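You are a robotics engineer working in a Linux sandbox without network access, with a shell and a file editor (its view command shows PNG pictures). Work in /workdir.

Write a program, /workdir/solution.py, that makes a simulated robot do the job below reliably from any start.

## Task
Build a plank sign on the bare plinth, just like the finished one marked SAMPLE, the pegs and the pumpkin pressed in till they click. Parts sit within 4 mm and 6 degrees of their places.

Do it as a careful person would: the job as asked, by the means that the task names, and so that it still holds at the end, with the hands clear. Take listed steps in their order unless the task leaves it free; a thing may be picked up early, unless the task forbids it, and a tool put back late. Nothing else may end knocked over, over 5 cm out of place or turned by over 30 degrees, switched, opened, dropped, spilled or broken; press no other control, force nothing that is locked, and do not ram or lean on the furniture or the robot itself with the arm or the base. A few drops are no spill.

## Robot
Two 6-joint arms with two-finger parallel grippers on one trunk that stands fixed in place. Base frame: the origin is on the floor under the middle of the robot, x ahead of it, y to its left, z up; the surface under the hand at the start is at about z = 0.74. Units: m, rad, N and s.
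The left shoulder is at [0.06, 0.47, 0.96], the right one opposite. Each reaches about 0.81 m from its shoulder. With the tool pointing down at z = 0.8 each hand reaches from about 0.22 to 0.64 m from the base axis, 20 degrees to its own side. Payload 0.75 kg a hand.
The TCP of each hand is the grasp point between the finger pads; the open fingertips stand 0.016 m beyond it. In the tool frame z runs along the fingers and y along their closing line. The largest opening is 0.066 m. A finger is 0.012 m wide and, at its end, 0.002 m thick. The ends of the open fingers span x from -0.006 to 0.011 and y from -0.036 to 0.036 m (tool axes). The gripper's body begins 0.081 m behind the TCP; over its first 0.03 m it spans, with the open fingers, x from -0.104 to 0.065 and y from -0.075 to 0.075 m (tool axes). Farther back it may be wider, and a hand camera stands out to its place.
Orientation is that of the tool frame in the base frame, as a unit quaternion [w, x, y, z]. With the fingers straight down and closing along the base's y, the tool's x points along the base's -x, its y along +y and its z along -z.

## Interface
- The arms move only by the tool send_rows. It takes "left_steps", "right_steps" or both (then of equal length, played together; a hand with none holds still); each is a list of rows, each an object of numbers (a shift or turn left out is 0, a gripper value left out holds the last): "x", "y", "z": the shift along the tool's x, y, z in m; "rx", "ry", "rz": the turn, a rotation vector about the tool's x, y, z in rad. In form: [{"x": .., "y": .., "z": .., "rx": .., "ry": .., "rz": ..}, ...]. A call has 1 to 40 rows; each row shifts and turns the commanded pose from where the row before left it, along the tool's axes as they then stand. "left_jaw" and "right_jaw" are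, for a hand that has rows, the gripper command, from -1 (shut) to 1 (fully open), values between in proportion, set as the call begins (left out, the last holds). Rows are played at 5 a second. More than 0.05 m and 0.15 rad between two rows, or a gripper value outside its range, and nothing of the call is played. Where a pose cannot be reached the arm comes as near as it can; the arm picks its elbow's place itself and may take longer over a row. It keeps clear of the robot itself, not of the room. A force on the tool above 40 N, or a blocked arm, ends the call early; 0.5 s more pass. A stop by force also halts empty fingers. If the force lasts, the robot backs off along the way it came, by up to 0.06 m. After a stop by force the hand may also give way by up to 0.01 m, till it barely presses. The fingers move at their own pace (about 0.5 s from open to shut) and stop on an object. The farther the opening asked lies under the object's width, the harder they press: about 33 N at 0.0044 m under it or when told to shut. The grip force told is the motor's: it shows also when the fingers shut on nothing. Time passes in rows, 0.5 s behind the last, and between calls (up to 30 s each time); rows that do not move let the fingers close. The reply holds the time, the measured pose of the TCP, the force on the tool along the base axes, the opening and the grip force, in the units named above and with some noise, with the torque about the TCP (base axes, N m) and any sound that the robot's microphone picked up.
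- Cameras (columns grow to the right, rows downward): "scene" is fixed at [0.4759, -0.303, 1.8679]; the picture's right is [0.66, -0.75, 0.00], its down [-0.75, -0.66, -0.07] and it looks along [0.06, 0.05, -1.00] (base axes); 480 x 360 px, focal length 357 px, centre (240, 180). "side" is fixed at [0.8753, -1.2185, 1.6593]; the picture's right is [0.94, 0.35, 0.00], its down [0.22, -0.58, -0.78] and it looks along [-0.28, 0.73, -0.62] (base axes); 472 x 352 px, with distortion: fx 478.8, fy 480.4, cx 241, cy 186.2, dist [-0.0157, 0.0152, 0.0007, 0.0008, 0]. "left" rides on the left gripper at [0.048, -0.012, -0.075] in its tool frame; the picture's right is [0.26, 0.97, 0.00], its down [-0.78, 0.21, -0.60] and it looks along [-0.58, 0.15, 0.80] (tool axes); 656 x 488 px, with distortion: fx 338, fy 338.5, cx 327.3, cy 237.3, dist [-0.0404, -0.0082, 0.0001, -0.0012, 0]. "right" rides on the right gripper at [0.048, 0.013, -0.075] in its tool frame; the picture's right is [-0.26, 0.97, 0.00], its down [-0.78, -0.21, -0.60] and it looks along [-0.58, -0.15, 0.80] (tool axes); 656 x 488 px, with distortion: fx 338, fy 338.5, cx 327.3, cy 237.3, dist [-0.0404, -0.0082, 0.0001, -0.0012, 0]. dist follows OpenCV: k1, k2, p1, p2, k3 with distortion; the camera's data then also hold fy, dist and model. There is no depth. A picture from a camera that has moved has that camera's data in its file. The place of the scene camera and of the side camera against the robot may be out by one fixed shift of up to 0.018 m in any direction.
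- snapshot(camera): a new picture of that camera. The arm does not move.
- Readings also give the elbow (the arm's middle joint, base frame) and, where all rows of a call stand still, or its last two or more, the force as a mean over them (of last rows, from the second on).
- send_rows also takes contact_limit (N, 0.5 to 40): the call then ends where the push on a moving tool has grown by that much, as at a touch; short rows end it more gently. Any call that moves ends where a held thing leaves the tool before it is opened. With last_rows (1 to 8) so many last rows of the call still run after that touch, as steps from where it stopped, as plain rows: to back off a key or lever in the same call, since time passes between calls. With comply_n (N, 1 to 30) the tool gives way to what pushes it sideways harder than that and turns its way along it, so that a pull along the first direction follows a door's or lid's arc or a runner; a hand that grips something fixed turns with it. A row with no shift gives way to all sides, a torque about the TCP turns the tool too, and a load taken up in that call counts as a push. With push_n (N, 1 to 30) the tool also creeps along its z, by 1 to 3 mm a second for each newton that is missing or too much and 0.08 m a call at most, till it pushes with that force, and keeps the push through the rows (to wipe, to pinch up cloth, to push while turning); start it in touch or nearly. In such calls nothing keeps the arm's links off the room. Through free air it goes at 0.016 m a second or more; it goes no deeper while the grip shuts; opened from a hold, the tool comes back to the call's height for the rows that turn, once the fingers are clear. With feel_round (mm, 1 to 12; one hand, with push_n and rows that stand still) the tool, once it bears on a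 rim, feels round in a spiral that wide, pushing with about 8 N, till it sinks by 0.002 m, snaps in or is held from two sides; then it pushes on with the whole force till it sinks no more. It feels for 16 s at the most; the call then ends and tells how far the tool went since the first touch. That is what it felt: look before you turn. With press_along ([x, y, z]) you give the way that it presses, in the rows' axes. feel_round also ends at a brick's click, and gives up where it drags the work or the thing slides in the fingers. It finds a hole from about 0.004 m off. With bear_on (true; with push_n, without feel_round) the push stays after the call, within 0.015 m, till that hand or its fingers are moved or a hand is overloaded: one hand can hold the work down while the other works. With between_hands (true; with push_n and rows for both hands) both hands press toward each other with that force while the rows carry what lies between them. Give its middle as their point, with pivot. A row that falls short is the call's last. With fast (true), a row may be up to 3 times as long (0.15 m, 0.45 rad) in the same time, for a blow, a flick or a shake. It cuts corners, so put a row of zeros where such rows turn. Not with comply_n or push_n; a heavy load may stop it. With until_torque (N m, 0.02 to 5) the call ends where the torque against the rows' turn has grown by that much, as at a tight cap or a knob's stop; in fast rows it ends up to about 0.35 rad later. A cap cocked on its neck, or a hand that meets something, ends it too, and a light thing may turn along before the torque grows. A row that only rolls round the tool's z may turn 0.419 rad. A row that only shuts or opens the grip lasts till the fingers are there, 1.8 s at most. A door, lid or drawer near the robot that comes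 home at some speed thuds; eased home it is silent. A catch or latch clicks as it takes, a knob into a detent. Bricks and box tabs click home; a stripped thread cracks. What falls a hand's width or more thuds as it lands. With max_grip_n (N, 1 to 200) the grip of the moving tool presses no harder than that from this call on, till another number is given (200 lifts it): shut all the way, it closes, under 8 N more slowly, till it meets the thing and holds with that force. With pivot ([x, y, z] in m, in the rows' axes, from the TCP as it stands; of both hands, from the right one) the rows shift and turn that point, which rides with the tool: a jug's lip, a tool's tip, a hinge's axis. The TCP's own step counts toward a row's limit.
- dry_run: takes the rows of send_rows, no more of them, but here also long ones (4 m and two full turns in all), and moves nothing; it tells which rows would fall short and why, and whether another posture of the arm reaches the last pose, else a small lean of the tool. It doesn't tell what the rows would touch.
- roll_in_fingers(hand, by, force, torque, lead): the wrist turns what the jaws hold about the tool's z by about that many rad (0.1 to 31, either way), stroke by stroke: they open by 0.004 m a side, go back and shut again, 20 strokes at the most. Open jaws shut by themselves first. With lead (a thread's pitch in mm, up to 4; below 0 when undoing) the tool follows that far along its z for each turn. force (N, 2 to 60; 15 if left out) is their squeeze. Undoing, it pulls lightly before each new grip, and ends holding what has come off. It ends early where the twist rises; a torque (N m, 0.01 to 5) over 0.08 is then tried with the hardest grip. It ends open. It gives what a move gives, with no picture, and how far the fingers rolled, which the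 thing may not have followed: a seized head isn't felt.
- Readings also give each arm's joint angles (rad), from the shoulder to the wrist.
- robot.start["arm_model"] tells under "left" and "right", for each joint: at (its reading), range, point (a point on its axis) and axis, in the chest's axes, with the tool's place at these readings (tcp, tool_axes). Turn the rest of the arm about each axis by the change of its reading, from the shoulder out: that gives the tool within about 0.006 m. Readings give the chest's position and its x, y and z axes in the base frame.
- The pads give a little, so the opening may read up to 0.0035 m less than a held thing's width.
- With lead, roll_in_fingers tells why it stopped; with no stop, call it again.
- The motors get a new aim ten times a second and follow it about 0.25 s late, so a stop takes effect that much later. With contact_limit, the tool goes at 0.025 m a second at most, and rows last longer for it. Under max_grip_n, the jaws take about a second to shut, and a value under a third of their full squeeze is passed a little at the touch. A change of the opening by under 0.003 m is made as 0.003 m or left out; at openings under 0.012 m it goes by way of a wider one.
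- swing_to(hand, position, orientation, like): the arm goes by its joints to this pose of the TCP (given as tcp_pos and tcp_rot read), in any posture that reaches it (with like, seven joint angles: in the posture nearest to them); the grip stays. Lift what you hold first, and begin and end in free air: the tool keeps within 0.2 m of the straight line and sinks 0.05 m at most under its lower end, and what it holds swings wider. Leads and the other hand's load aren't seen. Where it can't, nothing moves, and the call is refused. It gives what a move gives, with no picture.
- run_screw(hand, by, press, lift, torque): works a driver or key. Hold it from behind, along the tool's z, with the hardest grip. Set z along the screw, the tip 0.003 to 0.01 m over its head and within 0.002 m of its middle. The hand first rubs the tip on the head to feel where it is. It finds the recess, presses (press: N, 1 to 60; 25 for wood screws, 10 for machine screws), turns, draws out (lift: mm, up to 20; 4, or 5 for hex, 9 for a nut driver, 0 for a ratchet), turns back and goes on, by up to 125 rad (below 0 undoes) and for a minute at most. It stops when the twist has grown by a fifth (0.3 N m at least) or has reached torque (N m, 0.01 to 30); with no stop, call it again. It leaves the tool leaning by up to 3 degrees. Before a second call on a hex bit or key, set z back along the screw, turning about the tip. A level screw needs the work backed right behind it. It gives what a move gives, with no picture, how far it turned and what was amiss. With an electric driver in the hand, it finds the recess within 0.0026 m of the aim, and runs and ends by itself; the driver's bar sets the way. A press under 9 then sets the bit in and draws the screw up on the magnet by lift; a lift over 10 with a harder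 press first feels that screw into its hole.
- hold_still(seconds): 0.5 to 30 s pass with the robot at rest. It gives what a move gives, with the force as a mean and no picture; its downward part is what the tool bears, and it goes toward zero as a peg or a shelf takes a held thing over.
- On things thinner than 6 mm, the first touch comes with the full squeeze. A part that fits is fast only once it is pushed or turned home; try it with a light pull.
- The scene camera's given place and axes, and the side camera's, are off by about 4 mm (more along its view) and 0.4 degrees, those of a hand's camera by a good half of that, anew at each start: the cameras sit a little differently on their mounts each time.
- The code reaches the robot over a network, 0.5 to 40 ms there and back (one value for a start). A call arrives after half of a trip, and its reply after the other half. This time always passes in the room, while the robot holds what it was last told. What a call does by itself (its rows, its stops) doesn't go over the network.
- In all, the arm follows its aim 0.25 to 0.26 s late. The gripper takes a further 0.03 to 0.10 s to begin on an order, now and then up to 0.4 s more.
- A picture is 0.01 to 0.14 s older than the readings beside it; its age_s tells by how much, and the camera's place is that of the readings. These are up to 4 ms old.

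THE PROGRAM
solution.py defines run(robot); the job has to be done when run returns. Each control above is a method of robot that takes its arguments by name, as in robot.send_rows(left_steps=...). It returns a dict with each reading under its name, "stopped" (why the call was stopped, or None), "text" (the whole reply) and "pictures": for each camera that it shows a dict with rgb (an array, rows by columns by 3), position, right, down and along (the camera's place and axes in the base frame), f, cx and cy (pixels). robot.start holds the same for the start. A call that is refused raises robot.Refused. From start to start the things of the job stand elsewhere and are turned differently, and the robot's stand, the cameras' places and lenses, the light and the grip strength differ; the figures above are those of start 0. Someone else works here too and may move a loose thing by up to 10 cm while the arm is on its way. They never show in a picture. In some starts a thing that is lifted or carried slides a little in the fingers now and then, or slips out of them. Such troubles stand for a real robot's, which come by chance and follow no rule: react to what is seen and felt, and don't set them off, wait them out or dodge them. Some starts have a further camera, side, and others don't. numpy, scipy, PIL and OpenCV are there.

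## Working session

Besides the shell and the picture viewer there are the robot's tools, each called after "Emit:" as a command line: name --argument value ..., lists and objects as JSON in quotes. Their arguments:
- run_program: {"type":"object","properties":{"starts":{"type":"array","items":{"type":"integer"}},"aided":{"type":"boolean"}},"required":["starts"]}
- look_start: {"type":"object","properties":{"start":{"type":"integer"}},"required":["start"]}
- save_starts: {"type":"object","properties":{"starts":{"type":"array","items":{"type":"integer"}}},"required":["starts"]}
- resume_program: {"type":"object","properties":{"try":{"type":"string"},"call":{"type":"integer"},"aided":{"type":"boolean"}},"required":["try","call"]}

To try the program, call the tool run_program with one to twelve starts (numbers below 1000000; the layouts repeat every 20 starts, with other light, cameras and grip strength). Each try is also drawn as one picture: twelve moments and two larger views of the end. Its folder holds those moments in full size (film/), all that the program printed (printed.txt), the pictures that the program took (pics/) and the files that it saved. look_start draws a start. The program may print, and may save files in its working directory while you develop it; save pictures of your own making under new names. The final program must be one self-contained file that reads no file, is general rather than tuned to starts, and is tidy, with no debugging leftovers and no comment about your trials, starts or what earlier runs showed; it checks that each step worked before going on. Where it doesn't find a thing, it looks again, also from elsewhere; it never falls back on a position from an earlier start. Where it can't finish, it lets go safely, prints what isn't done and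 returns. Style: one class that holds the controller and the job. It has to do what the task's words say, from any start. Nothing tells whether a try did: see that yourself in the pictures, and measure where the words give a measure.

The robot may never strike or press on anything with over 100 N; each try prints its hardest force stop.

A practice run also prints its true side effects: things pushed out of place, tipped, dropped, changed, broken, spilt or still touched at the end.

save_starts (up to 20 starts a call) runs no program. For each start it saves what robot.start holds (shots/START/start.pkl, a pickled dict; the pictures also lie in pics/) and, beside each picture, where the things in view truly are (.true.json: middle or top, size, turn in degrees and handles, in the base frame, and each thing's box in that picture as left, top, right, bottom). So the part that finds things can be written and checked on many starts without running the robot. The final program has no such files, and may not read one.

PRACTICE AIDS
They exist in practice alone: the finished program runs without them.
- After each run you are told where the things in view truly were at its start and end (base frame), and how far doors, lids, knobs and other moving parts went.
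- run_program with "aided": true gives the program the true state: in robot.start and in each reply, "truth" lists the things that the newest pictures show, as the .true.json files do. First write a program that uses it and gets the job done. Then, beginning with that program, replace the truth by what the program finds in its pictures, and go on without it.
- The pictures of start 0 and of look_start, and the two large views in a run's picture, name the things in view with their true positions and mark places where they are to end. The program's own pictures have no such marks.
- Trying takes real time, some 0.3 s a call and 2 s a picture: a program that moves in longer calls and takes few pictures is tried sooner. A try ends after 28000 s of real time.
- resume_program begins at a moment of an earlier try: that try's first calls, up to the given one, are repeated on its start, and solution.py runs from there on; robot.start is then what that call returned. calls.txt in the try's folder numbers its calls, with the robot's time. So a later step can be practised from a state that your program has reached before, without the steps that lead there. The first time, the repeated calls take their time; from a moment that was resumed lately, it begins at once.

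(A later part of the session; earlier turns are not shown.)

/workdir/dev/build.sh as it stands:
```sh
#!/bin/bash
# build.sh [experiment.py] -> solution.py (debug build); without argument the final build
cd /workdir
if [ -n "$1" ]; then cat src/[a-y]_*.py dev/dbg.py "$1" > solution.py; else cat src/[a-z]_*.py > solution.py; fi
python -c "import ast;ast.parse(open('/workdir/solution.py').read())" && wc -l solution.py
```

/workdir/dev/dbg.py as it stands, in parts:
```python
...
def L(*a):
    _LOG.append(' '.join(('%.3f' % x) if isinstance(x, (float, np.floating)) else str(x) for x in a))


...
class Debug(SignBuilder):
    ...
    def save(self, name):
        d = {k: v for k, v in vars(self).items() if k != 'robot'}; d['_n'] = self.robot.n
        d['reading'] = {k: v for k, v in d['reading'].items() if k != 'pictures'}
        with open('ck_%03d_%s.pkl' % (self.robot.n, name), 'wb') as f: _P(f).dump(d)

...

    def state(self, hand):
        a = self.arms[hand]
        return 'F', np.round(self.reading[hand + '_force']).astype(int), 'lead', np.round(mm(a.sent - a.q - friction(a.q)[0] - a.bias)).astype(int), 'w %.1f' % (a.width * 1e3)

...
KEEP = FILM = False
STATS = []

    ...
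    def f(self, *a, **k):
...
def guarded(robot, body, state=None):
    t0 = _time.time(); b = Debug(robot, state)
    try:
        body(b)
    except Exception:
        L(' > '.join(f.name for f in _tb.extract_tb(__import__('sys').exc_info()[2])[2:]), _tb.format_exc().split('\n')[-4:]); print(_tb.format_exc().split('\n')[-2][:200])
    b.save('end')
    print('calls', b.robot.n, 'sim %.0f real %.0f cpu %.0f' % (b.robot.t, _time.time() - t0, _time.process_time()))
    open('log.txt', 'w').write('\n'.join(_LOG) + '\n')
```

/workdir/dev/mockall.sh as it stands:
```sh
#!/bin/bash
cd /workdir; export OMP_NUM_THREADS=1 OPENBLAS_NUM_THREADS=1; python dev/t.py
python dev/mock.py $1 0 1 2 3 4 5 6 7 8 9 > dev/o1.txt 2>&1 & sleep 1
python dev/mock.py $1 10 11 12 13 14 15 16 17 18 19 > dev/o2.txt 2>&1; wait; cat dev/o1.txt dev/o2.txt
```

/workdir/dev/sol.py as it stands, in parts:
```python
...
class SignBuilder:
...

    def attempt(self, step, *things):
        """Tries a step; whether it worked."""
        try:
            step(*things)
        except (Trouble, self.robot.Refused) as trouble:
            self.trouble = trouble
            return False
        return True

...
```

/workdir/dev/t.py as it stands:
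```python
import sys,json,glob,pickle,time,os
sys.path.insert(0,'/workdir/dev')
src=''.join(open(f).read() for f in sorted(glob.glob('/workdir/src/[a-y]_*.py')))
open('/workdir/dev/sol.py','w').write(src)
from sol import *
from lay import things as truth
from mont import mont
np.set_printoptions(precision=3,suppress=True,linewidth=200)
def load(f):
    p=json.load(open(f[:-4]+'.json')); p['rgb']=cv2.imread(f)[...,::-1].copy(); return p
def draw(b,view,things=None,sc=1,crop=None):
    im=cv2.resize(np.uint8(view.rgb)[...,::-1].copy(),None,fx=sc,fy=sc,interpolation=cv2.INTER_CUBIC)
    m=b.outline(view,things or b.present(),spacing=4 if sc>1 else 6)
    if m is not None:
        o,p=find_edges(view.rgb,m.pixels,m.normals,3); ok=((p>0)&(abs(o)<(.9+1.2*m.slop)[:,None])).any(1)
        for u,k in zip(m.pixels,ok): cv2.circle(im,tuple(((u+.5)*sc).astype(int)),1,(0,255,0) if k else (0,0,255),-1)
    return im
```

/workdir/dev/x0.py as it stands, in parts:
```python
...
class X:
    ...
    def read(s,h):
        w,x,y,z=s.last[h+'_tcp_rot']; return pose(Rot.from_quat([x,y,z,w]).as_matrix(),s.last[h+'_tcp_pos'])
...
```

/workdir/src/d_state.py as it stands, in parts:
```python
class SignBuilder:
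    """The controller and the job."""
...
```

```bash
cd /workdir; cat src/e_seeing.py
```

```text
    # ------------------------------------------------------------ seeing

    def snap(self, camera):
        return self.view_of(camera, self.robot.snapshot(camera=camera)["pictures"][camera])

    def view_of(self, camera, picture):
        view = Record(camera=camera, lens=picture, rgb=np.float32(picture["rgb"]), edges={}, tint=None)
        if camera in HANDS:
            arm = self.arms[camera]
            self.note(camera, camera_pose(picture) @ inv(arm.camera))
            view.q, view.width = arm.q, arm.width
        return view

    def outline(self, view, things, spacing=5):
        """Points on the things' visible edges, and how the unknowns move them in the picture."""
        lens, (C, moves_eye), blinds, columns = view.lens, self.eye(view), self.blinds(view), []
        for owner, thing in enumerate(things):
            T, moves_thing = self.locate(thing)
            M = inv(C) @ T
            points, steps, edge, slop = contour(thing.form, inv(M)[:3, 3])
            pixels = project(lens, move(M, points))
            along = project(lens, move(M, points + steps)) - pixels
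            length = np.linalg.norm(along, axis=1) * in_picture(lens, move(M, points))
            run = np.cumsum(length)
            keep = np.flatnonzero(run // spacing > (run - length) // spacing)
            keep = keep[~hidden(C[:3, 3], move(T, points[keep]), blinds)] if len(keep) else keep
            if len(keep):
                near = move(M, points[keep])
                flow = np.stack([project(lens, near + 1e-5 * axis) - pixels[keep] for axis in (X, Y, Z)], -1) * 1e5
                rows = np.concatenate([flow, np.cross(near[:, None], flow)], -1)
                columns.append((pixels[keep], unit(along[keep])[:, ::-1] * (1, -1),
                                rows @ (adjoint(inv(C)) @ (moves_thing - moves_eye)),
                                slop[keep] * lens["f"] / near[:, 2],
                                np.bincount(edge[keep])[edge[keep]], np.full(len(keep), owner)))
        if not columns:
            return None
        pixels, normals, flow, slop, fellows, owner = map(np.concatenate, zip(*columns))
        owned = np.eye(len(things))[owner]
        outward = ((pixels - owned @ (owned.T @ pixels / np.maximum(owned.sum(0), 1)[:, None])) * normals).sum(1)
        return Record(pixels=pixels, normals=normals, flow=flow, slop=slop, owner=owner,
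                      swell=0.4 * np.sign(outward)[:, None] * owned,
                      across=np.einsum("ni,nij->nj", normals, flow),
                      weight=1 / ((0.35 ** 2 + slop ** 2) * np.maximum(1, fellows * spacing / 18)))

    def snap_to_edges(self, view, marks):
        """The likely change of the unknowns that lays an outline on the picture's edges."""
        some = self.rng.permutation(len(marks.pixels))[:250]
        values, vectors = np.linalg.eigh(self.cov)
        root = vectors * np.sqrt(np.maximum(values, 0))
        _, sizes, ways = np.linalg.svd(marks.across[some] @ root / np.sqrt(len(some)), full_matrices=False)
        if sizes[0] < 1.2:
            return np.zeros(len(self.cov))
        ways = root @ ways[sizes > 0.6].T
        flow, sizes = marks.flow[some] @ ways, sizes[sizes > 0.6]
        slant = np.round(np.arctan2(*marks.normals[some].T[::-1]) / np.pi * 8).astype(int) % 8
        best, spread = np.zeros(len(sizes)), np.ones(len(sizes))
        for blur in (6, 2) if sizes[0] > 6 else (2,):
            strength = self.edge_strength(view, blur)

            def score(guesses):
                at = np.round(marks.pixels[some] + np.einsum("nij,mj->mni", flow, guesses)).astype(int)
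                at = np.clip(at, 0, np.subtract(strength.shape[1::-1], 1))
                return strength[at[..., 1], at[..., 0], slant].mean(1) * np.exp(-0.01 * (guesses ** 2).sum(1))

            best = climb(score, best, spread, self.rng, 3000 if blur == 6 else 1000)[0]
            spread = np.minimum(1, 4 / sizes)
        return ways @ best

    @staticmethod
    def edge_strength(view, blur):
        if not view.edges:
            view.edges[0] = edge_maps(view.rgb)
        if blur not in view.edges:
            smooth = cv2.GaussianBlur(view.edges[0], (0, 0), blur)
            view.edges[blur] = smooth - cv2.blur(smooth, (8 * blur + 1,) * 2)
        return view.edges[blur]

    def fit(self, view, things, search=True):
        """Updates the estimate by one picture; for each thing, its points and the share that fit."""
        before, marks = self.memory(), self.outline(view, things)
        if marks is None or len(marks.pixels) < 8:
            return np.zeros(len(things), int), np.zeros(len(things))
        identity = np.eye(len(self.cov))
        change = self.snap_to_edges(view, marks) if search else np.zeros(len(identity))
        for reach in (5, 3, 2):
            self.recall(before, change)
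            marks = self.outline(view, things) or marks
            offsets, power = find_edges(view.rgb, marks.pixels, marks.normals, reach + 1)
            offsets = offsets + (marks.across @ change)[:, None]
            scale, each = (reach / 3 + marks.slop)[:, None], np.arange(len(power))
            for _ in range(4):
                miss = offsets - (marks.across @ change)[:, None]
                nearness = 1 / (1 + (miss / scale) ** 2)
                chosen = each, (np.sqrt(power) * nearness).argmax(1)
                told = weighed(marks, marks.weight * (power[chosen] > 0) * nearness[chosen] ** 2)
                gain = told @ marks.across @ self.cov
                change = self.cov @ np.linalg.solve(identity + gain, told @ offsets[chosen])
        self.recall(before, change)
        self.cov -= self.cov @ np.linalg.solve(identity + gain, gain)
        self.cov = (self.cov + self.cov.T) / 2
        fitting = (power[chosen] > 0) & (np.abs(miss[chosen]) < 0.9 + 1.2 * marks.slop)
        count = np.bincount(marks.owner, minlength=len(things))
        return count, np.bincount(marks.owner, fitting, len(things)) / np.maximum(count, 1)

    def tint_of(self, view):
        """The picture's tints against the table's."""
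        if view.tint is None:
            tint = tints(view.rgb)
            spots = self.free_spots(view, 0.015)
            if len(spots) < 30:
                spots = self.free_spots(view, 0.004)
            seen = sample(tint, project(view.lens, move(inv(self.eye(view)[0]), spots)))
            view.tint = tint - np.median(seen[seen[:, 0] <= np.percentile(seen[:, 0], 60)], 0)
        return view.tint

    def free_spots(self, view, pitch):
        """Points of the table that the picture shows, as far as known things tell."""
        C = self.eye(view)[0]
        spots = np.array(list(itertools.product(np.arange(0.2, 0.95, pitch), np.arange(-0.76, 0.7, pitch), [TABLE])))
        spots = spots[in_picture(view.lens, move(inv(C), spots))]
        return spots[~hidden(C[:3, 3], spots, self.blinds(view))]

    def candidates(self, view, parts, spots, count):
        """Likely (score, x, y, yaw) of a thing that rests like this, by its colours alone."""
        C, groups = inv(self.eye(view)[0]), probes(parts, self.rng)
        maps = {colour: likeness(self.tint_of(view), COLOURS[colour]) for colour, _, _ in groups}
        for other in self.present():
            if other.form.pieces or other.form is PLANK or other.form is SAMPLE:
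                hull = cv2.convexHull(np.int32(project(view.lens, move(C @ self.where(other), other.form.cloud)) + 0.5))
                for image in maps.values():
                    cv2.fillConvexPoly(image, hull, 0)

        def score(guesses):
            turned = np.exp(1j * guesses[:, 2:])
            total = 0
            for colour, points, weights in groups:
                at = turned * (points[:, 0] + 1j * points[:, 1]) + guesses[:, :1] + 1j * guesses[:, 1:2]
                at = np.stack([at.real, at.imag, np.broadcast_to(TABLE + points[:, 2], at.shape)], -1)
                total = total + sample(maps[colour], project(view.lens, move(C, at))) @ weights
            return total

        colour, points, _ = groups[0]
        size = np.ptp(points, axis=0).max()
        around = spots[:, None] + (0, 0, points[:, 2].mean()) + 0.12 * size * np.array([0 * X, X, Y, -X, -Y])
        spots = spots[sample(maps[colour], project(view.lens, move(C, around))).mean(1) > 0.15][:, :2]
        if not len(spots):
            return []
        guesses = np.c_[np.repeat(spots, 24, 0), np.tile(np.arange(24) * np.pi / 12, len(spots))]
        marks, found = np.concatenate([score(part) for part in np.array_split(guesses, 1 + len(guesses) // 5000)]), []
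        for _ in range(count):
            start = guesses[marks.argmax()]
            best, mark = climb(score, start, (0.006, 0.006, 0.12), self.rng, 300, 3)
            found.append((mark, *best))
            apart = np.hypot(*(guesses[:, :2] - start[:2]).T) > max(0.03, 0.2 * size)
            marks[~apart & (np.abs(wrap(guesses[:, 2] - start[2])) < 0.7)] = -9
        return sorted(found, reverse=True)

    def family(self, thing):
        return [thing] + [other for other in self.things if other.known and other.parent is thing]

    def find(self, view, thing):
        """Searches a picture for a thing that rests on the table, with all it carries."""
        family = self.family(thing)
        places = [np.eye(4)] + [other.value for other in family[1:]]
        spots, options = self.free_spots(view, 0.008), []
        for rest in rests(thing.form):
            parts = [(member.form, rest @ T, member.colour) for member, T in zip(family, places)]
            options += [(mark, flat(x, y, yaw) @ rest) for mark, x, y, yaw in self.candidates(view, parts, spots, 5)]
        before, tried = self.memory(), []
        for mark, T in sorted(options, key=lambda option: -option[0])[:8]:
            if mark > 0.25:
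                self.put(thing, T, (0.009, 0.009, 0.0002, 0.001, 0.001, 0.05))
                count, share = self.fit(view, family)
                tried.append((mark + count @ share / max(count.sum(), 25), self.where(thing)))
                self.recall(before)
        mark, T = max(tried, key=lambda option: option[0], default=(0, None))
        if mark < 1.15:
            thing.known = False
            return False
        if thing is self.plank_rack and T[0, 1] < 0:
            T = T @ turn(np.pi * Z)
        self.put(thing, T, (0.05, 0.05, 0.0002, 0.001, 0.001, 0.2))
        self.fit(view, family, search=False)
        self.doubt(thing, NUDGE / 4, shift(T[:3, 3]))
        return True

    def try_fit(self, view, things, spread=None):
        """Keeps a fit only if it is good: True, False, or None if too little is in sight."""
        before = self.memory()
        if spread is not None:
            T, parent = self.where(things[0]), things[0].parent
            self.doubt(things[0], spread, self.tool(parent) if parent in HANDS else T if parent else shift(T[:3, 3]))
        count, share = self.fit(view, things)
        if count.sum() >= 14 and count @ share / count.sum() > GOOD_FIT:
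            return True
        self.recall(before)
        return False if count.sum() >= 25 else None

    def study(self, view):
        """Updates the estimate by a picture and notes, for each thing in sight, whether it fits."""
        apart = [thing for thing in self.present() if thing.form.pieces or thing.parent in HANDS]
        rigid = self.present(but=apart + [self.sample])
        before = self.memory()
        count, share = self.fit(view, rigid)
        strays = []
        for thing, points, part in zip(rigid, count, share):
            thing.fits = True if points >= 14 and part > GOOD_FIT else None
            members = [among(other, self.family(thing)) for other in rigid]
            if points and part < GOOD_FIT or count[members] @ share[members] < GOOD_FIT * count[members].sum():
                strays.append(thing)
        if strays:
            self.recall(before)
            good = [thing for thing in rigid if not among(thing, strays) and not among(thing.parent, strays)]
            if not self.try_fit(view, good):
                for thing in good:
                    thing.fits = None
        for thing in sorted(strays, key=lambda stray: stray.parent is not None):
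            if thing.parent is None:
                family = [other for other in rigid if among(other, self.family(thing))]
                thing.fits = self.try_fit(view, family, NUDGE) or self.try_fit(view, [thing], NUDGE)
            elif thing.parent.fits is False:
                thing.fits = False
            else:
                thing.fits = self.try_fit(view, [thing]) or self.try_fit(
                    view, [thing], LEAN if thing.parent is self.plank_rack else PLAY)
        for thing in apart:
            thing.fits = None if thing.parent == view.camera else self.try_fit(view, [thing])
            if thing.fits is False and thing.parent in HANDS:
                thing.fits = self.try_fit(view, [thing], SLIDE + 2 * thing.form.roll)
            elif thing.fits is False:
                thing.fits = self.try_fit(view, [thing], PLAY if thing.seated else TUMBLE / 2)
        return view

    def spots_near(self, thing, radius):
        steps = np.arange(-radius, radius + 1e-6, 0.006)
        return np.array(list(itertools.product(steps, steps, [TABLE]))) + self.where(thing)[:3, 3] * (1, 1, 0)

    def knob_options(self, view, thing, spots):
        """How a peg or the pumpkin may rest at these spots, by colour: (score, pose), best first."""
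        options = [(mark, flat(x, y, yaw) @ rest) for rest in rests(thing.form)
                   for mark, x, y, yaw in self.candidates(view, [(thing.form, rest, None)], spots, 3)]
        return sorted((option for option in options if option[0] > 0.2), key=lambda option: -option[0])

    def fit_knob(self, views, thing, spots):
        """Settles on the guess at a peg or the pumpkin that fits all the views best."""
        before, tried = self.memory(), []
        options = [option for view in views for option in self.knob_options(view, thing, spots)[:4]]
        for _, T in options:
            self.put(thing, T, TUMBLE)
            for view in views + views:
                self.doubt(thing, TUMBLE / 6, shift(self.where(thing)[:3, 3]))
                self.fit(view, [thing])
            count, share = np.hstack([self.fit(view, [thing], search=False) for view in views])
            colours = np.mean([self.colour_match(view, thing) for view in views])
            if count.sum() >= 25 and count @ share / count.sum() > GOOD_FIT and colours > 0.3:
                tried.append((count @ share / count.sum() + colours, self.memory()))
            self.recall(before)
        if tried:
            self.recall(max(tried, key=lambda option: option[0])[1])
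        return bool(tried)

    def colour_match(self, view, thing):
        """How well the middle of a thing's bodies shows the colours they should have."""
        M, marks = inv(self.eye(view)[0]) @ self.where(thing), []
        for body in thing.form.solids:
            middle = body.points.mean(0)
            points = move(M, middle + 0.5 * (body.points - middle))
            tint = sample(self.tint_of(view), project(view.lens, points))
            marks.append(likeness(tint, COLOURS[thing.colour or body.colour]).mean())
        return np.average(marks, weights=[2, 2, 1][:len(marks)])

    def read_groove(self, view, post):
        """Turns the estimate of a standing post to the quarter whose groove fits; whether that was clear."""
        upright, votes, post.form = post.value, np.zeros(4), POST
        for quarter in range(4):
            post.value = upright @ turn(quarter * np.pi / 2 * Z)
            marks = self.outline(view, [post], spacing=3)
            if marks is not None:
                offsets, power = find_edges(view.rgb, marks.pixels, marks.normals, 2.5)
                votes[quarter] = (2 * ((power > 0) & (np.abs(offsets) < 1)).any(1) - 1) @ marks.weight
        post.value = upright
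        self.rename(post, turn(votes.argmax() * np.pi / 2 * Z))
        post.form = POST if votes.max() - np.sort(votes)[-2] > 70 else PLAIN_POST
        return post.form is POST

    def rename(self, thing, symmetry):
        """Swaps a thing's pose for one in which it looks much the same."""
        thing.value, A = thing.value @ symmetry, adjoint(inv(symmetry))
        self.cov[thing.slot] = A @ self.cov[thing.slot]
        self.cov[:, thing.slot] = self.cov[:, thing.slot] @ A.T
```

```bash
cd /workdir; cat > src/z_run.py <<'E'


def run(robot):
    SignBuilder(robot).run()
E
python - <<'E'
import re
p='dev/dbg.py'; s=open(p).read()
s=s.replace('''    def state(self, hand):''','''    def attempt(self, step, *things):
        r = super().attempt(step, *things)
        if not r and self.trouble is not getattr(self, 'last', 0):
            self.last = self.trouble; TROUBLES.append('%d:%s' % (self.robot.n, str(self.trouble)[:70]))
            L('!!', self.robot.n, self.trouble, '@', '>'.join(f.name for f in _tb.extract_tb(self.trouble.__traceback__) if f.name not in ('f', 'attempt')))
        return r

    def state(self, hand):''')
s=s.replace("STATS = []","TROUBLES = []")
s=s.replace("    b.save('end')\n","    b.save('end'); print(TROUBLES[:12])\n")
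s=s.replace("d = {k: v for k, v in vars(self).items() if k != 'robot'}","d = {k: v for k, v in vars(self).items() if k not in ('robot', 'last')}; d['trouble'] = None")
open(p,'w').write(s)
E
cat > dev/x2.py <<'E'

FILM = True
def run(robot):
    guarded(robot, lambda b: b.run())
E
dev/build.sh dev/x2.py; (dev/mockall.sh 0 > dev/mo0.txt 2>&1 &)
```

```text
2213 solution.py
```

Emit:
run_program --starts '[26,24]' --aided true

```text
start 26: the program ran to its end; ended at 1497 s after 594 calls; force stops 1, the hardest at 42 N; side effects: ps peg is still touched; picture: runs/035_start26/film.png
truly, at the start (base frame, m): bare sign plinth middle [0.58, -0.11, 0.753], turned 60.0 degrees; grooved post middle [0.485, -0.361, 0.856], turned -179.0 degrees; grooved post middle [0.487, -0.451, 0.856], turned -89.0 degrees; green plank middle [0.502, 0.213, 0.764], turned -86.0 degrees; orange plank middle [0.606, 0.219, 0.764], turned -86.0 degrees; white plank middle [0.398, 0.206, 0.764], turned -86.0 degrees; red plank middle [0.554, 0.216, 0.764], turned -86.0 degrees; yellow plank middle [0.45, 0.209, 0.764], turned -86.0 degrees; sign cap rail middle [0.32, -0.057, 0.748], turned -123.0 degrees; cream pumpkin peg middle [0.327, -0.254, 0.754], turned 148.0 degrees; cream pumpkin peg middle [0.653, -0.416, 0.754], turned -168.0 degrees; orange wooden pumpkin middle [0.329, -0.537, 0.762], turned -127.0 degrees; post and peg rack middle [0.436, -0.407, 0.758], turned -89.0 degrees; plank rack middle [0.502, 0.213, 0.746], turned -86.0 degrees
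truly, at the end (base frame, m): bare sign plinth middle [0.283, 0.035, 0.753], turned 89.0 degrees; grooved post middle [0.354, -0.157, 0.753], turned 87.0 degrees; grooved post middle [0.263, 0.135, 0.846], turned -90.0 degrees; green plank middle [0.294, 0.004, 0.77], turned 96.0 degrees; orange plank middle [0.366, 0.049, 0.765], turned 155.0 degrees; white plank middle [0.255, 0.036, 0.784], turned 85.0 degrees; red plank middle [0.257, -0.052, 0.784], turned 84.0 degrees; yellow plank middle [0.205, -0.152, 0.76], turned 72.0 degrees; sign cap rail middle [0.45, -0.07, 0.763], turned -113.0 degrees; cream pumpkin peg middle [0.449, -0.195, 0.771], turned -8.0 degrees; cream pumpkin peg middle [0.238, -0.601, 1.082], turned -142.0 degrees; orange wooden pumpkin middle [0.311, 0.119, 0.777], turned 43.0 degrees; post and peg rack middle [0.436, -0.407, 0.758], turned -89.0 degrees
Not set in: peg, peg (there is no place to lay the peg down).
['98:the pumpkin has shifted', "138:the pumpkin didn't click", "155:the pumpkin can't be made out in the hand", '172:the left arm was stopped: stopped in row 5 (left hand): the force on t', "178:the pumpkin can't be set in the way it is held", '245:the pumpkin is not where it should be', "332:the plank doesn't keep still in the hand", "478:the peg doesn't go down its hole", "530:the peg doesn't find its hole", '540:the peg has shifted', "559:the peg can't be set in the way it is held", "579:the peg can't be set in the way it is held"]
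calls 594 sim 1497 real 2315 cpu 230

start 24: the program ran to its end; ended at 1174 s after 451 calls; force stops 0; side effects: ps peg is still touched; picture: runs/035_start24/film.png
truly, at the start (base frame, m): bare sign plinth middle [0.567, -0.079, 0.753], turned -76.0 degrees; grooved post middle [0.516, -0.357, 0.856], turned -179.0 degrees; grooved post middle [0.518, -0.447, 0.856], turned -89.0 degrees; green plank middle [0.527, 0.235, 0.764], turned -76.0 degrees; orange plank middle [0.628, 0.26, 0.764], turned -76.0 degrees; white plank middle [0.426, 0.21, 0.764], turned -76.0 degrees; red plank middle [0.577, 0.248, 0.764], turned -76.0 degrees; yellow plank middle [0.476, 0.223, 0.764], turned -76.0 degrees; sign cap rail middle [0.339, -0.125, 0.748], turned 132.0 degrees; cream pumpkin peg middle [0.31, -0.349, 0.754], turned 20.0 degrees; cream pumpkin peg middle [0.55, -0.294, 0.754], turned 113.0 degrees; orange wooden pumpkin middle [0.501, -0.547, 0.762], turned 4.0 degrees; plank rack middle [0.527, 0.235, 0.746], turned -76.0 degrees; post and peg rack middle [0.467, -0.403, 0.758], turned -89.0 degrees
truly, at the end (base frame, m): bare sign plinth middle [0.287, 0.028, 0.753], turned -85.0 degrees; grooved post middle [0.318, -0.07, 0.846], turned 95.0 degrees; grooved post middle [0.301, 0.13, 0.846], turned -85.0 degrees; green plank middle [0.31, 0.029, 0.784], turned -85.0 degrees; orange plank middle [0.309, 0.029, 0.82], turned -85.0 degrees; white plank middle [0.31, 0.029, 0.856], turned -85.0 degrees; red plank middle [0.31, 0.029, 0.892], turned -85.0 degrees; yellow plank middle [0.31, 0.029, 0.928], turned -85.0 degrees; sign cap rail middle [0.313, 0.019, 0.955], turned 97.0 degrees; cream pumpkin peg middle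 [0.268, -0.592, 1.105], turned 6.0 degrees; cream pumpkin peg middle [0.55, -0.294, 0.754], turned 113.0 degrees; orange wooden pumpkin middle [0.269, -0.059, 0.777], turned -33.0 degrees; post and peg rack middle [0.467, -0.403, 0.758], turned -89.0 degrees
Not set in: peg, peg (there is no place to lay the peg down).
['103:the rail is not where it should be', "391:the peg doesn't go down its hole", "401:the peg doesn't go down its hole", "427:the peg doesn't go down its hole", "438:the peg doesn't go down its hole", "449:the peg doesn't go down its hole", '449:there is no place to lay the peg down', '449:there is no place to lay the peg down', '449:there is no place to lay the peg down', '449:there is no place to lay the peg down', '449:there is no place to lay the peg down', '449:there is no place to lay the peg down']
calls 451 sim 1174 real 1767 cpu 192
```

View /workdir/runs/035_start26/film.png

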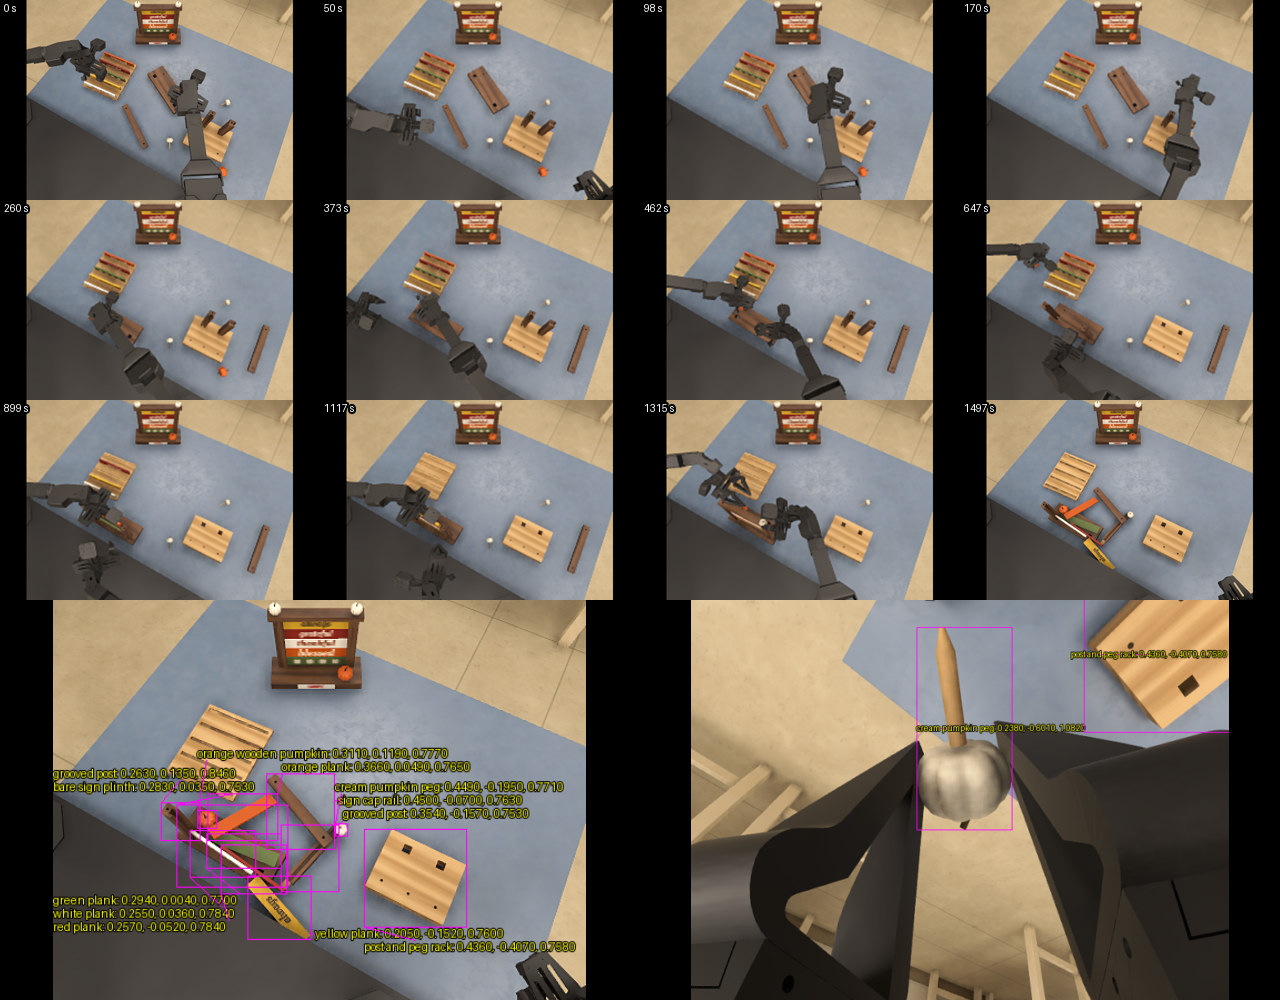

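```bash
cd /workdir; cat dev/mo0.txt | cut -c1-420; cat > dev/lg.sh <<'E'
#!/bin/bash
# lg.sh RUN from to : compact log between two call numbers
awk -v a=${2:-0} -v b=${3:-9999} '{ if (match($0, /(@| )[0-9]+ /)) { t=substr($0,RSTART+1,RLENGTH-2); if ($1!="true" && $1!="hold" && $1!="est") n=t+0 } if (n>=a && n<=b) print }' /workdir/runs/$1*/log.txt | grep -v "  see.*bad: \[\]" | sed 's/  */ /g;s/ F \[.*w / w /;s/\[ /[/g;s/\. / /g;s/\.\]/]/g'
E
chmod +x dev/lg.sh; dev/lg.sh 035_start24 340 440
```

```text
0 ok cpu 120 sim 593 snaps 54 | PARK | PARK | DRAG 20 ->0.35 -0.03 152   plak l c3.0 t20 SKEW20   plak l c1.9 t20 SKEW8
1 ok cpu 183 sim 908 snaps 68 | PARK | DRAG 17 ->0.34 0.00 -1 | DRAG 5 ->0.34 0.00 -1 | PARK | PARK | PARK !! no hand can set the pumpkin in | PARK | PARK | PARK !! no hand can set the pumpkin in | PARK | PARK | PARK !! no hand can set the pumpkin in | PARK | PARK | PARK !! no hand can set the pumpkin in | PARK | PARK | PARK !! no hand can set the pumpkin in
2 ok cpu 87 sim 606 snaps 54 | PARK | PARK | PARK | DRAG 19 ->0.37 0.05 32
Traceback (most recent call last):
  File "/workdir/dev/mock.py", line 63, in <module>
    try: b.build(); res='ok' if all(t.seated for t in b.pegs+[b.pumpkin]) else 'KNOBS'
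         ~~~~~~~^^
  File "/workdir/dev/sol.py", line 2025, in build
    raise self.trouble
  File "/workdir/dev/sol.py", line 1918, in attempt
    step(*things)
    ~~~~^^^^^^^^^
  File "/workdir/dev/sol.py", line 2023, in <lambda>
    if not thing.seated and not self.attempt(lambda: self.persist(self.mount, thing, tries=5)):
                                                     ~~~~~~~~~~~~^^^^^^^^^^^^^^^^^^^^^^^^^^^^
  File "/workdir/dev/sol.py", line 1932, in persist
    raise trouble
  File "/workdir/dev/sol.py", line 1918, in attempt
    step(*things)
    ~~~~^^^^^^^^^
  File "/workdir/dev/mock.py", line 47, in mount
    def mount(s,t): s.say('|'); super().mount(t)
                                ~~~~~~~~~~~~~^^^
  File "/workdir/dev/sol.py", line 1984, in mount
    self.fetch(thing)
    ~~~~~~~~~~^^^^^^^
  File "/workdir/dev/sol.py", line 1969, in fetch
    self.need(self.plinth, thing.parent, thing)
    ~~~~~~~~~^^^^^^^^^^^^^^^^^^^^^^^^^^^^^^^^^^
  File "/workdir/dev/sol.py", line 1338, in need
    self.search(thing, self.overview())
                       ~~~~~~~~~~~~~^^
  File "/workdir/dev/sol.py", line 1306, in overview
    return self.snap("scene")
           ~~~~~~~~~^^^^^^^^^
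  File "/workdir/dev/mock.py", line 32, in snap
    def snap(s,c): s.snaps+=1; return Record(camera=c,lens=s.lenses[c],q=s.arms[c].q,width=s.arms[c].width)
                                                                         ~~~~~~^^^
KeyError: 'scene'
10 KNOBS cpu 337 sim 1410 snaps 93 | PARK pumn r c2.6 t54 | DRAG 30 ->0.27 0.05 90 plih r c0.0 t10 | DRAG 6 ->0.27 0.02 93 plih l c0.0 t0 | | PARK pumn r c2.2 t54 | PARK pumn r c2.2 t54 | PARK pumn r c2.2 t54 !! no hand can set the pumpkin in | | PARK pumn r c2.2 t54 | PARK pumn r c2.2 t54 | PARK pumn r c2.2 t54 !! no hand can set the pumpkin in | | PARK pumn r c2.2 t54 | PARK pumn r c2.2 t54 | PARK pumn r c2.2 t54 !
11 ok cpu 108 sim 632 snaps 53 | PARK | DRAG 15 ->0.28 0.04 87 | PARK   plak l c1.0 t0 SKEW4   plak l c3.7 t10 SKEW24   plak l c2.0 t0 SKEW16 | PARK
12 ok cpu 56 sim 682 snaps 55 | PARK | PARK | DRAG 13 ->0.51 -0.21 158 | PARK   plak l c3.5 t0 SKEW-20   plak r c3.2 t30 SKEW-12 | PARK
13 ok cpu 68 sim 597 snaps 52 | PARK | PARK | DRAG 20 ->0.29 0.03 78   plak l c0.9 t0 SKEW4
14 ok cpu 68 sim 584 snaps 52 | PARK | DRAG 19 ->0.35 0.01 -10   plak l c1.3 t10 SKEW4
15 ok cpu 67 sim 572 snaps 52 | PARK | DRAG 18 ->0.33 -0.15 -49   plak r c1.9 t30 SKEW-4
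16 ok cpu 70 sim 593 snaps 51 | DRAG 14 ->0.31 0.08 92 | PARK   plak l c0.8 t0 SKEW4   plak l c3.6 t0 SKEW24   plak l c1.8 t0 SKEW16 | PARK
17 ok cpu 74 sim 618 snaps 52 | PARK | DRAG 18 ->0.35 -0.01 -1   plak l c2.6 t10 SKEW20   plak l c1.5 t10 SKEW8 | PARK
18 FAIL the plank can't be moved to a better place @attempt><lambda>>persist>attempt>mount>fetch>attempt>park cpu 113 sim 464 snaps 29 | DRAG 12 ->0.28 0.03 -85 plih r c0.0 t10 | | PARK !! the pumpkin can't be moved to a better place | | PARK !! the pumpkin can't be moved to a better place | | PARK !! the pumpkin can't be moved to a better place | | PARK !! the pumpkin can't be moved to a better place | | PARK !! the
19 ok cpu 71 sim 554 snaps 52 | PARK | DRAG 16 ->0.34 0.07 -180
> release plank plinth @340 t=893
 est plank True [-0.2 0.3 0.1] mm [0.1 0.2 -0.2] deg
 true yellow plank [-1 22 188] -1 0
> mount rail @343 t=896
> pick @343 t=896
 hold left cost 0.4 at [0 0 0] z [0 0 -1] y [0 -1 0] skew 0
 settle 349 tries 1 left 1.3
 settle 350 tries 1 left 0.5
 shut 351 w 31.2 grip 32.600
 watch 358 in hand [-0.3 0.1 0.5] mm [0 -0.3 -0.2] deg scatter [0.2, 0.1]
 settle 360 tries 2 left 0.9
 guide 362 f 0 miss [-1.2 0.3 0.9] rot [0.1 0.1 -0.1] w 31.2
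 guide 364 f 1 miss [-0.5 -0 1 ] rot [0.1 -0 -0.1] w 31.2
> release rail plinth @365 t=943
 est rail True [2.6 0.9 -0.6] mm [0 -0.2 -0.5] deg
 true sign cap rail [0 23 215] -180 0
> mount peg @368 t=946
> pick @368 t=946
 hold right cost 2.2 at [0 0 0] z [-0.98 0 0.17] y [0 1 0] skew 1
 settle 374 tries 2 left 1.0
 settle 375 tries 1 left 1.2
 shut 376 w 28.5 grip 33.000
 see 383 left d 0.7mm 0.1deg ok: 10 bad: ['plank']
 watch 385 in hand [-0.1 -0 -0 ] mm [0.4 -1 0.1] deg scatter [0.3]
 settle 386 tries 1 left 1.2
 guide 387 f 0 miss [0.2 -0.1 -0.7] rot [-0.3 0.1 -0 ] w 28.2
 guide 388 f 2.500 miss [0.4 -0.1 -4.5] rot [-0.5 -0.5 -0.1] w 28.2
 guide 390 f 2 miss [0.2 1.8 13.9] rot [0.9 1.8 -0.1] w 28.2
 guide 391 f 0 miss [0.2 0.1 -1.9] rot [-0.2 -0.1 -0 ] w 28.2
!! 391 the peg doesn't go down its hole @ mount>mount>seat_knob
> recover left @391 t=1002
> recover right @391 t=1002
> mount peg @391 t=1002
 watch 395 in hand [-0.3 0 0.7] mm [-0 0.1 0.5] deg scatter [0.2]
 settle 396 tries 1 left 0.3
 guide 397 f 0 miss [0.1 -0.2 0.7] rot [-0 0.1 0.3] w 28.2
 guide 398 f 2.500 miss [0.4 -0.2 -4.3] rot [-0.4 -0.4 0 ] w 28.2
 guide 400 f 2 miss [0.4 2.6 18.2] rot [1.5 2.3 -0.3] w 28.2
 guide 401 f 0 miss [-0.1 -0.2 -1.9] rot [-0.1 0 -0.1] w 28.2
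!! 401 the peg doesn't go down its hole @ mount>mount>seat_knob
> recover left @401 t=1028
> recover right @401 t=1028
> mount peg @401 t=1028
 settle 403 tries 1 left 1.4
 guide 404 f 1 miss [0.1 -0.6 -0.3] rot [-0.1 -0.1 0.1] w 28.2
> release peg @404 t=1041
> pick @406 t=1044
 hold right cost 1.4 at [0 0 0] z [-0.94 0 -0.34] y [0 1 0] skew 0
 settle 412 tries 1 left 2.3
 settle 413 tries 1 left 1.5
 shut 414 w 27.6 grip 32.300
 see 419 left d 0.6mm 0.1deg ok: 11 bad: ['plank']
 watch 421 in hand [2.9 -0.1 1.5] mm [0.4 -3.2 0.2] deg scatter [0.3]
 settle 422 tries 1 left 0.8
 guide 423 f 0 miss [0.4 0.3 -0.1] rot [-0 -0.1 0.1] w 27.6
 guide 424 f 2.500 miss [1.1 1.1 -4.2] rot [-0.1 -0.6 -0.1] w 27.6
 guide 426 f 2 miss [-1.6 2.2 17.8] rot [1.4 1.9 -0.3] w 27.3
 guide 427 f 0 miss [0.4 -0.3 -0.2] rot [0.1 -0.1 0.1] w 27.3
!! 427 the peg doesn't go down its hole @ mount>mount>seat_knob
> recover left @427 t=1095
> recover right @427 t=1095
> mount peg @427 t=1095
 watch 432 in hand [0.5 -0.1 1 ] mm [-0.1 -3.6 0.1] deg scatter [0.2]
 settle 433 tries 1 left 0.6
 guide 434 f 0 miss [0.2 -0.2 -0.6] rot [-0.1 -0 0.1] w 27.3
 guide 435 f 2.500 miss [1.2 0.1 -6.9] rot [-0.4 -0.8 0.1] w 27.3
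 guide 437 f 2 miss [-2.2 1.7 17.5] rot [1 2 -0.2] w 27.3
 guide 438 f 0 miss [-0.3 0 -3.5] rot [-0.4 -0.3 0.1] w 27.3
!! 438 the peg doesn't go down its hole @ mount>mount>seat_knob
> recover left @438 t=1124
> recover right @438 t=1124
> mount peg @438 t=1124
```

```bash
cd /workdir; pkill -f mock.py; dev/lg.sh 035_start26 448 580 | grep -v recover
```

```text
 guide 449 f 1 miss [-0.6 0.4 0.1] rot [0 0 0.1] w 31.0
> release rail plinth @450 t=1193
 est rail True [-0.6 1.1 -0.3] mm [0 0.2 0.1] deg
 true sign cap rail [1 21 215] -180 0
> mount peg @453 t=1196
> pick @453 t=1196
 hold right cost 1.2 at [0 0 0] z [0.77 0 -0.64] y [0 1 0] skew 1
 settle 459 tries 1 left 1.8
 settle 460 tries 1 left 1.0
 shut 461 w 28.7 grip 33.000
 watch 470 in hand [1.9 -0.3 0.2] mm [0.8 2.1 -0.4] deg scatter [1.2]
 settle 472 tries 2 left 0.8
 guide 473 f 0 miss [-0.2 0.8 1.6] rot [0.1 -0.2 -0 ] w 28.7
 guide 474 f 2.500 miss [-0.4 0.1 -2.3] rot [-0 0.3 0.4] w 28.7
 guide 475 f 2.500 miss [-1.1 0.4 -2.1] rot [-0 0.1 0.2] w 28.7
 guide 477 f 2 miss [3.7 -0.1 16.2] rot [-0.5 -2 -0.3] w 28.7
 guide 478 f 0 miss [-0.5 0.5 -2.5] rot [0.2 0.2 0.1] w 28.7
!! 478 the peg doesn't go down its hole @ mount>mount>seat_knob
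> mount peg @478 t=1260
 see 481 left d 0.4mm 0.0deg ok: 8 bad: ['rail', 'plank', 'plank']
 see 485 left d 0.2mm 0.0deg ok: 4 bad: ['rail']
 watch 485 in hand [-0 0.1 -1.3] mm [-0.2 -1.5 -0.4] deg scatter [0.7]
 settle 487 tries 2 left 1.7
 guide 488 f 0 miss [0.6 -0.4 2.9] rot [0.2 -0.6 -0.4] w 28.7
 guide 489 f 2.500 miss [1.7 0.2 2.5] rot [0.3 -0.7 -0.3] w 28.7
 see 490 left d 0.0mm 0.0deg ok: 4 bad: ['rail']
 guide 491 f 0 miss [1.2 -0.1 2.6] rot [0.3 -0.3 -0.3] w 28.7
 guide 492 f 2.500 miss [0.8 1.8 1.5] rot [0.6 -0.3 -0.1] w 28.7
 see 493 left d 0.0mm 0.0deg ok: 4 bad: ['rail']
 guide 494 f 0 miss [1.2 0.4 2.1] rot [0.2 -0.5 -0.5] w 28.7
 guide 495 f 2.500 miss [1.9 0.9 2 ] rot [0.5 -0.4 -0.2] w 28.7
 see 496 left d 0.1mm 0.0deg ok: 4 bad: ['rail']
 guide 497 f 0 miss [1.3 -0.5 2.3] rot [0.5 -0.1 -0.1] w 28.7
 guide 498 f 2.500 miss [2 -0.4 2.2] rot [0.5 -0.3 -0.3] w 28.7
 see 499 left d 0.0mm 0.0deg ok: 4 bad: ['rail']
 guide 500 f 0 miss [1.7 -0.9 2.2] rot [0.5 -0.2 -0.5] w 28.7
 guide 501 f 2.500 miss [2 -0.1 2.1] rot [0.4 -0.3 -0.4] w 28.7
 see 502 left d 0.1mm 0.1deg ok: 4 bad: ['rail']
 guide 503 f 0 miss [0.9 0.4 2.1] rot [0.5 -0.2 -0.1] w 28.7
 guide 504 f 2.500 miss [1.8 0.4 1.9] rot [0.5 -0.3 -0.3] w 28.7
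 see 505 left d 0.0mm 0.0deg ok: 5 bad: ['rail']
 guide 506 f 0 miss [1.3 -0.2 2 ] rot [0.4 -0.1 -0.4] w 28.7
 guide 507 f 2.500 miss [1.6 1.2 2 ] rot [0.6 -0.2 -0.3] w 28.7
 see 508 left d 0.2mm 0.1deg ok: 5 bad: ['rail']
 guide 509 f 0 miss [0.9 0.8 2.6] rot [0.4 -0.5 -0.1] w 28.7
 guide 510 f 2.500 miss [0.6 1.2 2.5] rot [0.5 -0.1 -0.1] w 28.7
 see 511 left d 0.0mm 0.0deg ok: 5 bad: ['rail']
 guide 512 f 0 miss [1.8 -0.2 2.6] rot [0.5 -0.4 -0.4] w 28.7
 guide 513 f 2.500 miss [1.6 1.3 2.6] rot [0.7 -0.3 -0.2] w 28.7
 see 514 left d 0.1mm 0.0deg ok: 5 bad: ['rail']
 guide 515 f 0 miss [1.6 -0.7 2.5] rot [0.2 -0.1 -0.2] w 28.7
 guide 516 f 2.500 miss [2.1 0.7 2.3] rot [0.5 -0.4 -0.3] w 28.7
 see 517 left d 0.0mm 0.0deg ok: 5 bad: ['rail']
 guide 518 f 0 miss [1.5 -0.2 3 ] rot [0.6 -0.3 -0.4] w 28.7
 guide 519 f 2.500 miss [1.8 0.9 2.9] rot [0.7 -0.5 -0.2] w 28.7
 see 520 left d 0.1mm 0.0deg ok: 5 bad: ['rail']
 guide 521 f 0 miss [1 0.2 2.7] rot [0.5 -0.2 -0.1] w 28.4
 guide 522 f 2.500 miss [2.2 0.1 2.8] rot [0.4 -0.5 -0.2] w 28.4
 see 523 left d 0.0mm 0.0deg ok: 4 bad: ['rail']
 guide 524 f 0 miss [1.4 0.4 3.2] rot [0.4 -0.4 -0.2] w 28.4
 guide 525 f 2.500 miss [2 0.8 3 ] rot [0.5 -0.5 -0 ] w 28.4
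 see 526 left d 0.0mm 0.0deg ok: 5 bad: ['rail']
 guide 527 f 0 miss [1.4 -0.4 2.9] rot [0.5 -0.4 -0.3] w 28.4
 guide 528 f 2.500 miss [1.8 0.8 2.7] rot [0.6 -0.4 -0.1] w 28.4
 see 529 left d 0.0mm 0.0deg ok: 5 bad: ['rail']
 guide 530 f 0 miss [-0.1 0.2 -5.8] rot [0.6 0.8 -0.1] w 28.4
!! 530 the peg doesn't find its hole @ mount>mount>seat_knob>tap_in
> mount peg @530 t=1346
 settle 533 tries 2 left 8.6
 guide 534 f 1 miss [1.3 -5.9 9.1] rot [-0.8 -0.9 -1 ] w 25.5
> release peg @534 t=1359
> pick @536 t=1363
 hold right cost 0.5 at [0 0 0] z [0 0 -1] y [0 1 0] skew 1
! pick Trouble('the peg has shifted')
!! 540 the peg has shifted @ mount>mount>fetch>pick>take_hold>take_hold
> mount peg @540 t=1378
> pick @540 t=1378
 hold right cost 0.6 at [0 0 0] z [0 0 -1] y [0 1 0] skew 1
 settle 547 tries 3 left 4.5
 settle 550 tries 3 left 5.3
 shut 551 w 26.4 grip 33.200
 settle 556 tries 2 left 4.6
 guide 557 f 1 miss [3.2 3.4 -6 ] rot [0.1 -1.8 -0.7] w 26.4
> release peg @557 t=1413
!! 559 the peg can't be set in the way it is held @ mount>mount
> mount peg @559 t=1416
> pick @559 t=1416
 hold right cost 0.6 at [0 0 0] z [0 0 -1] y [0 1 0] skew 2
 settle 567 tries 3 left 5.4
 settle 570 tries 3 left 5.5
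 shut 571 w 27.8 grip 32.700
 settle 576 tries 2 left 5.0
 guide 577 f 1 miss [5.6 1.9 -2.5] rot [-0.1 -2.1 -0.5] w 27.8
> release peg @577 t=1452
!! 579 the peg can't be set in the way it is held @ mount>mount
> mount peg @579 t=1455
> pick @579 t=1455
 hold right cost 3.3 at [0 0 0] z [0.98 0 -0.17] y [0 1 0] skew 16
```

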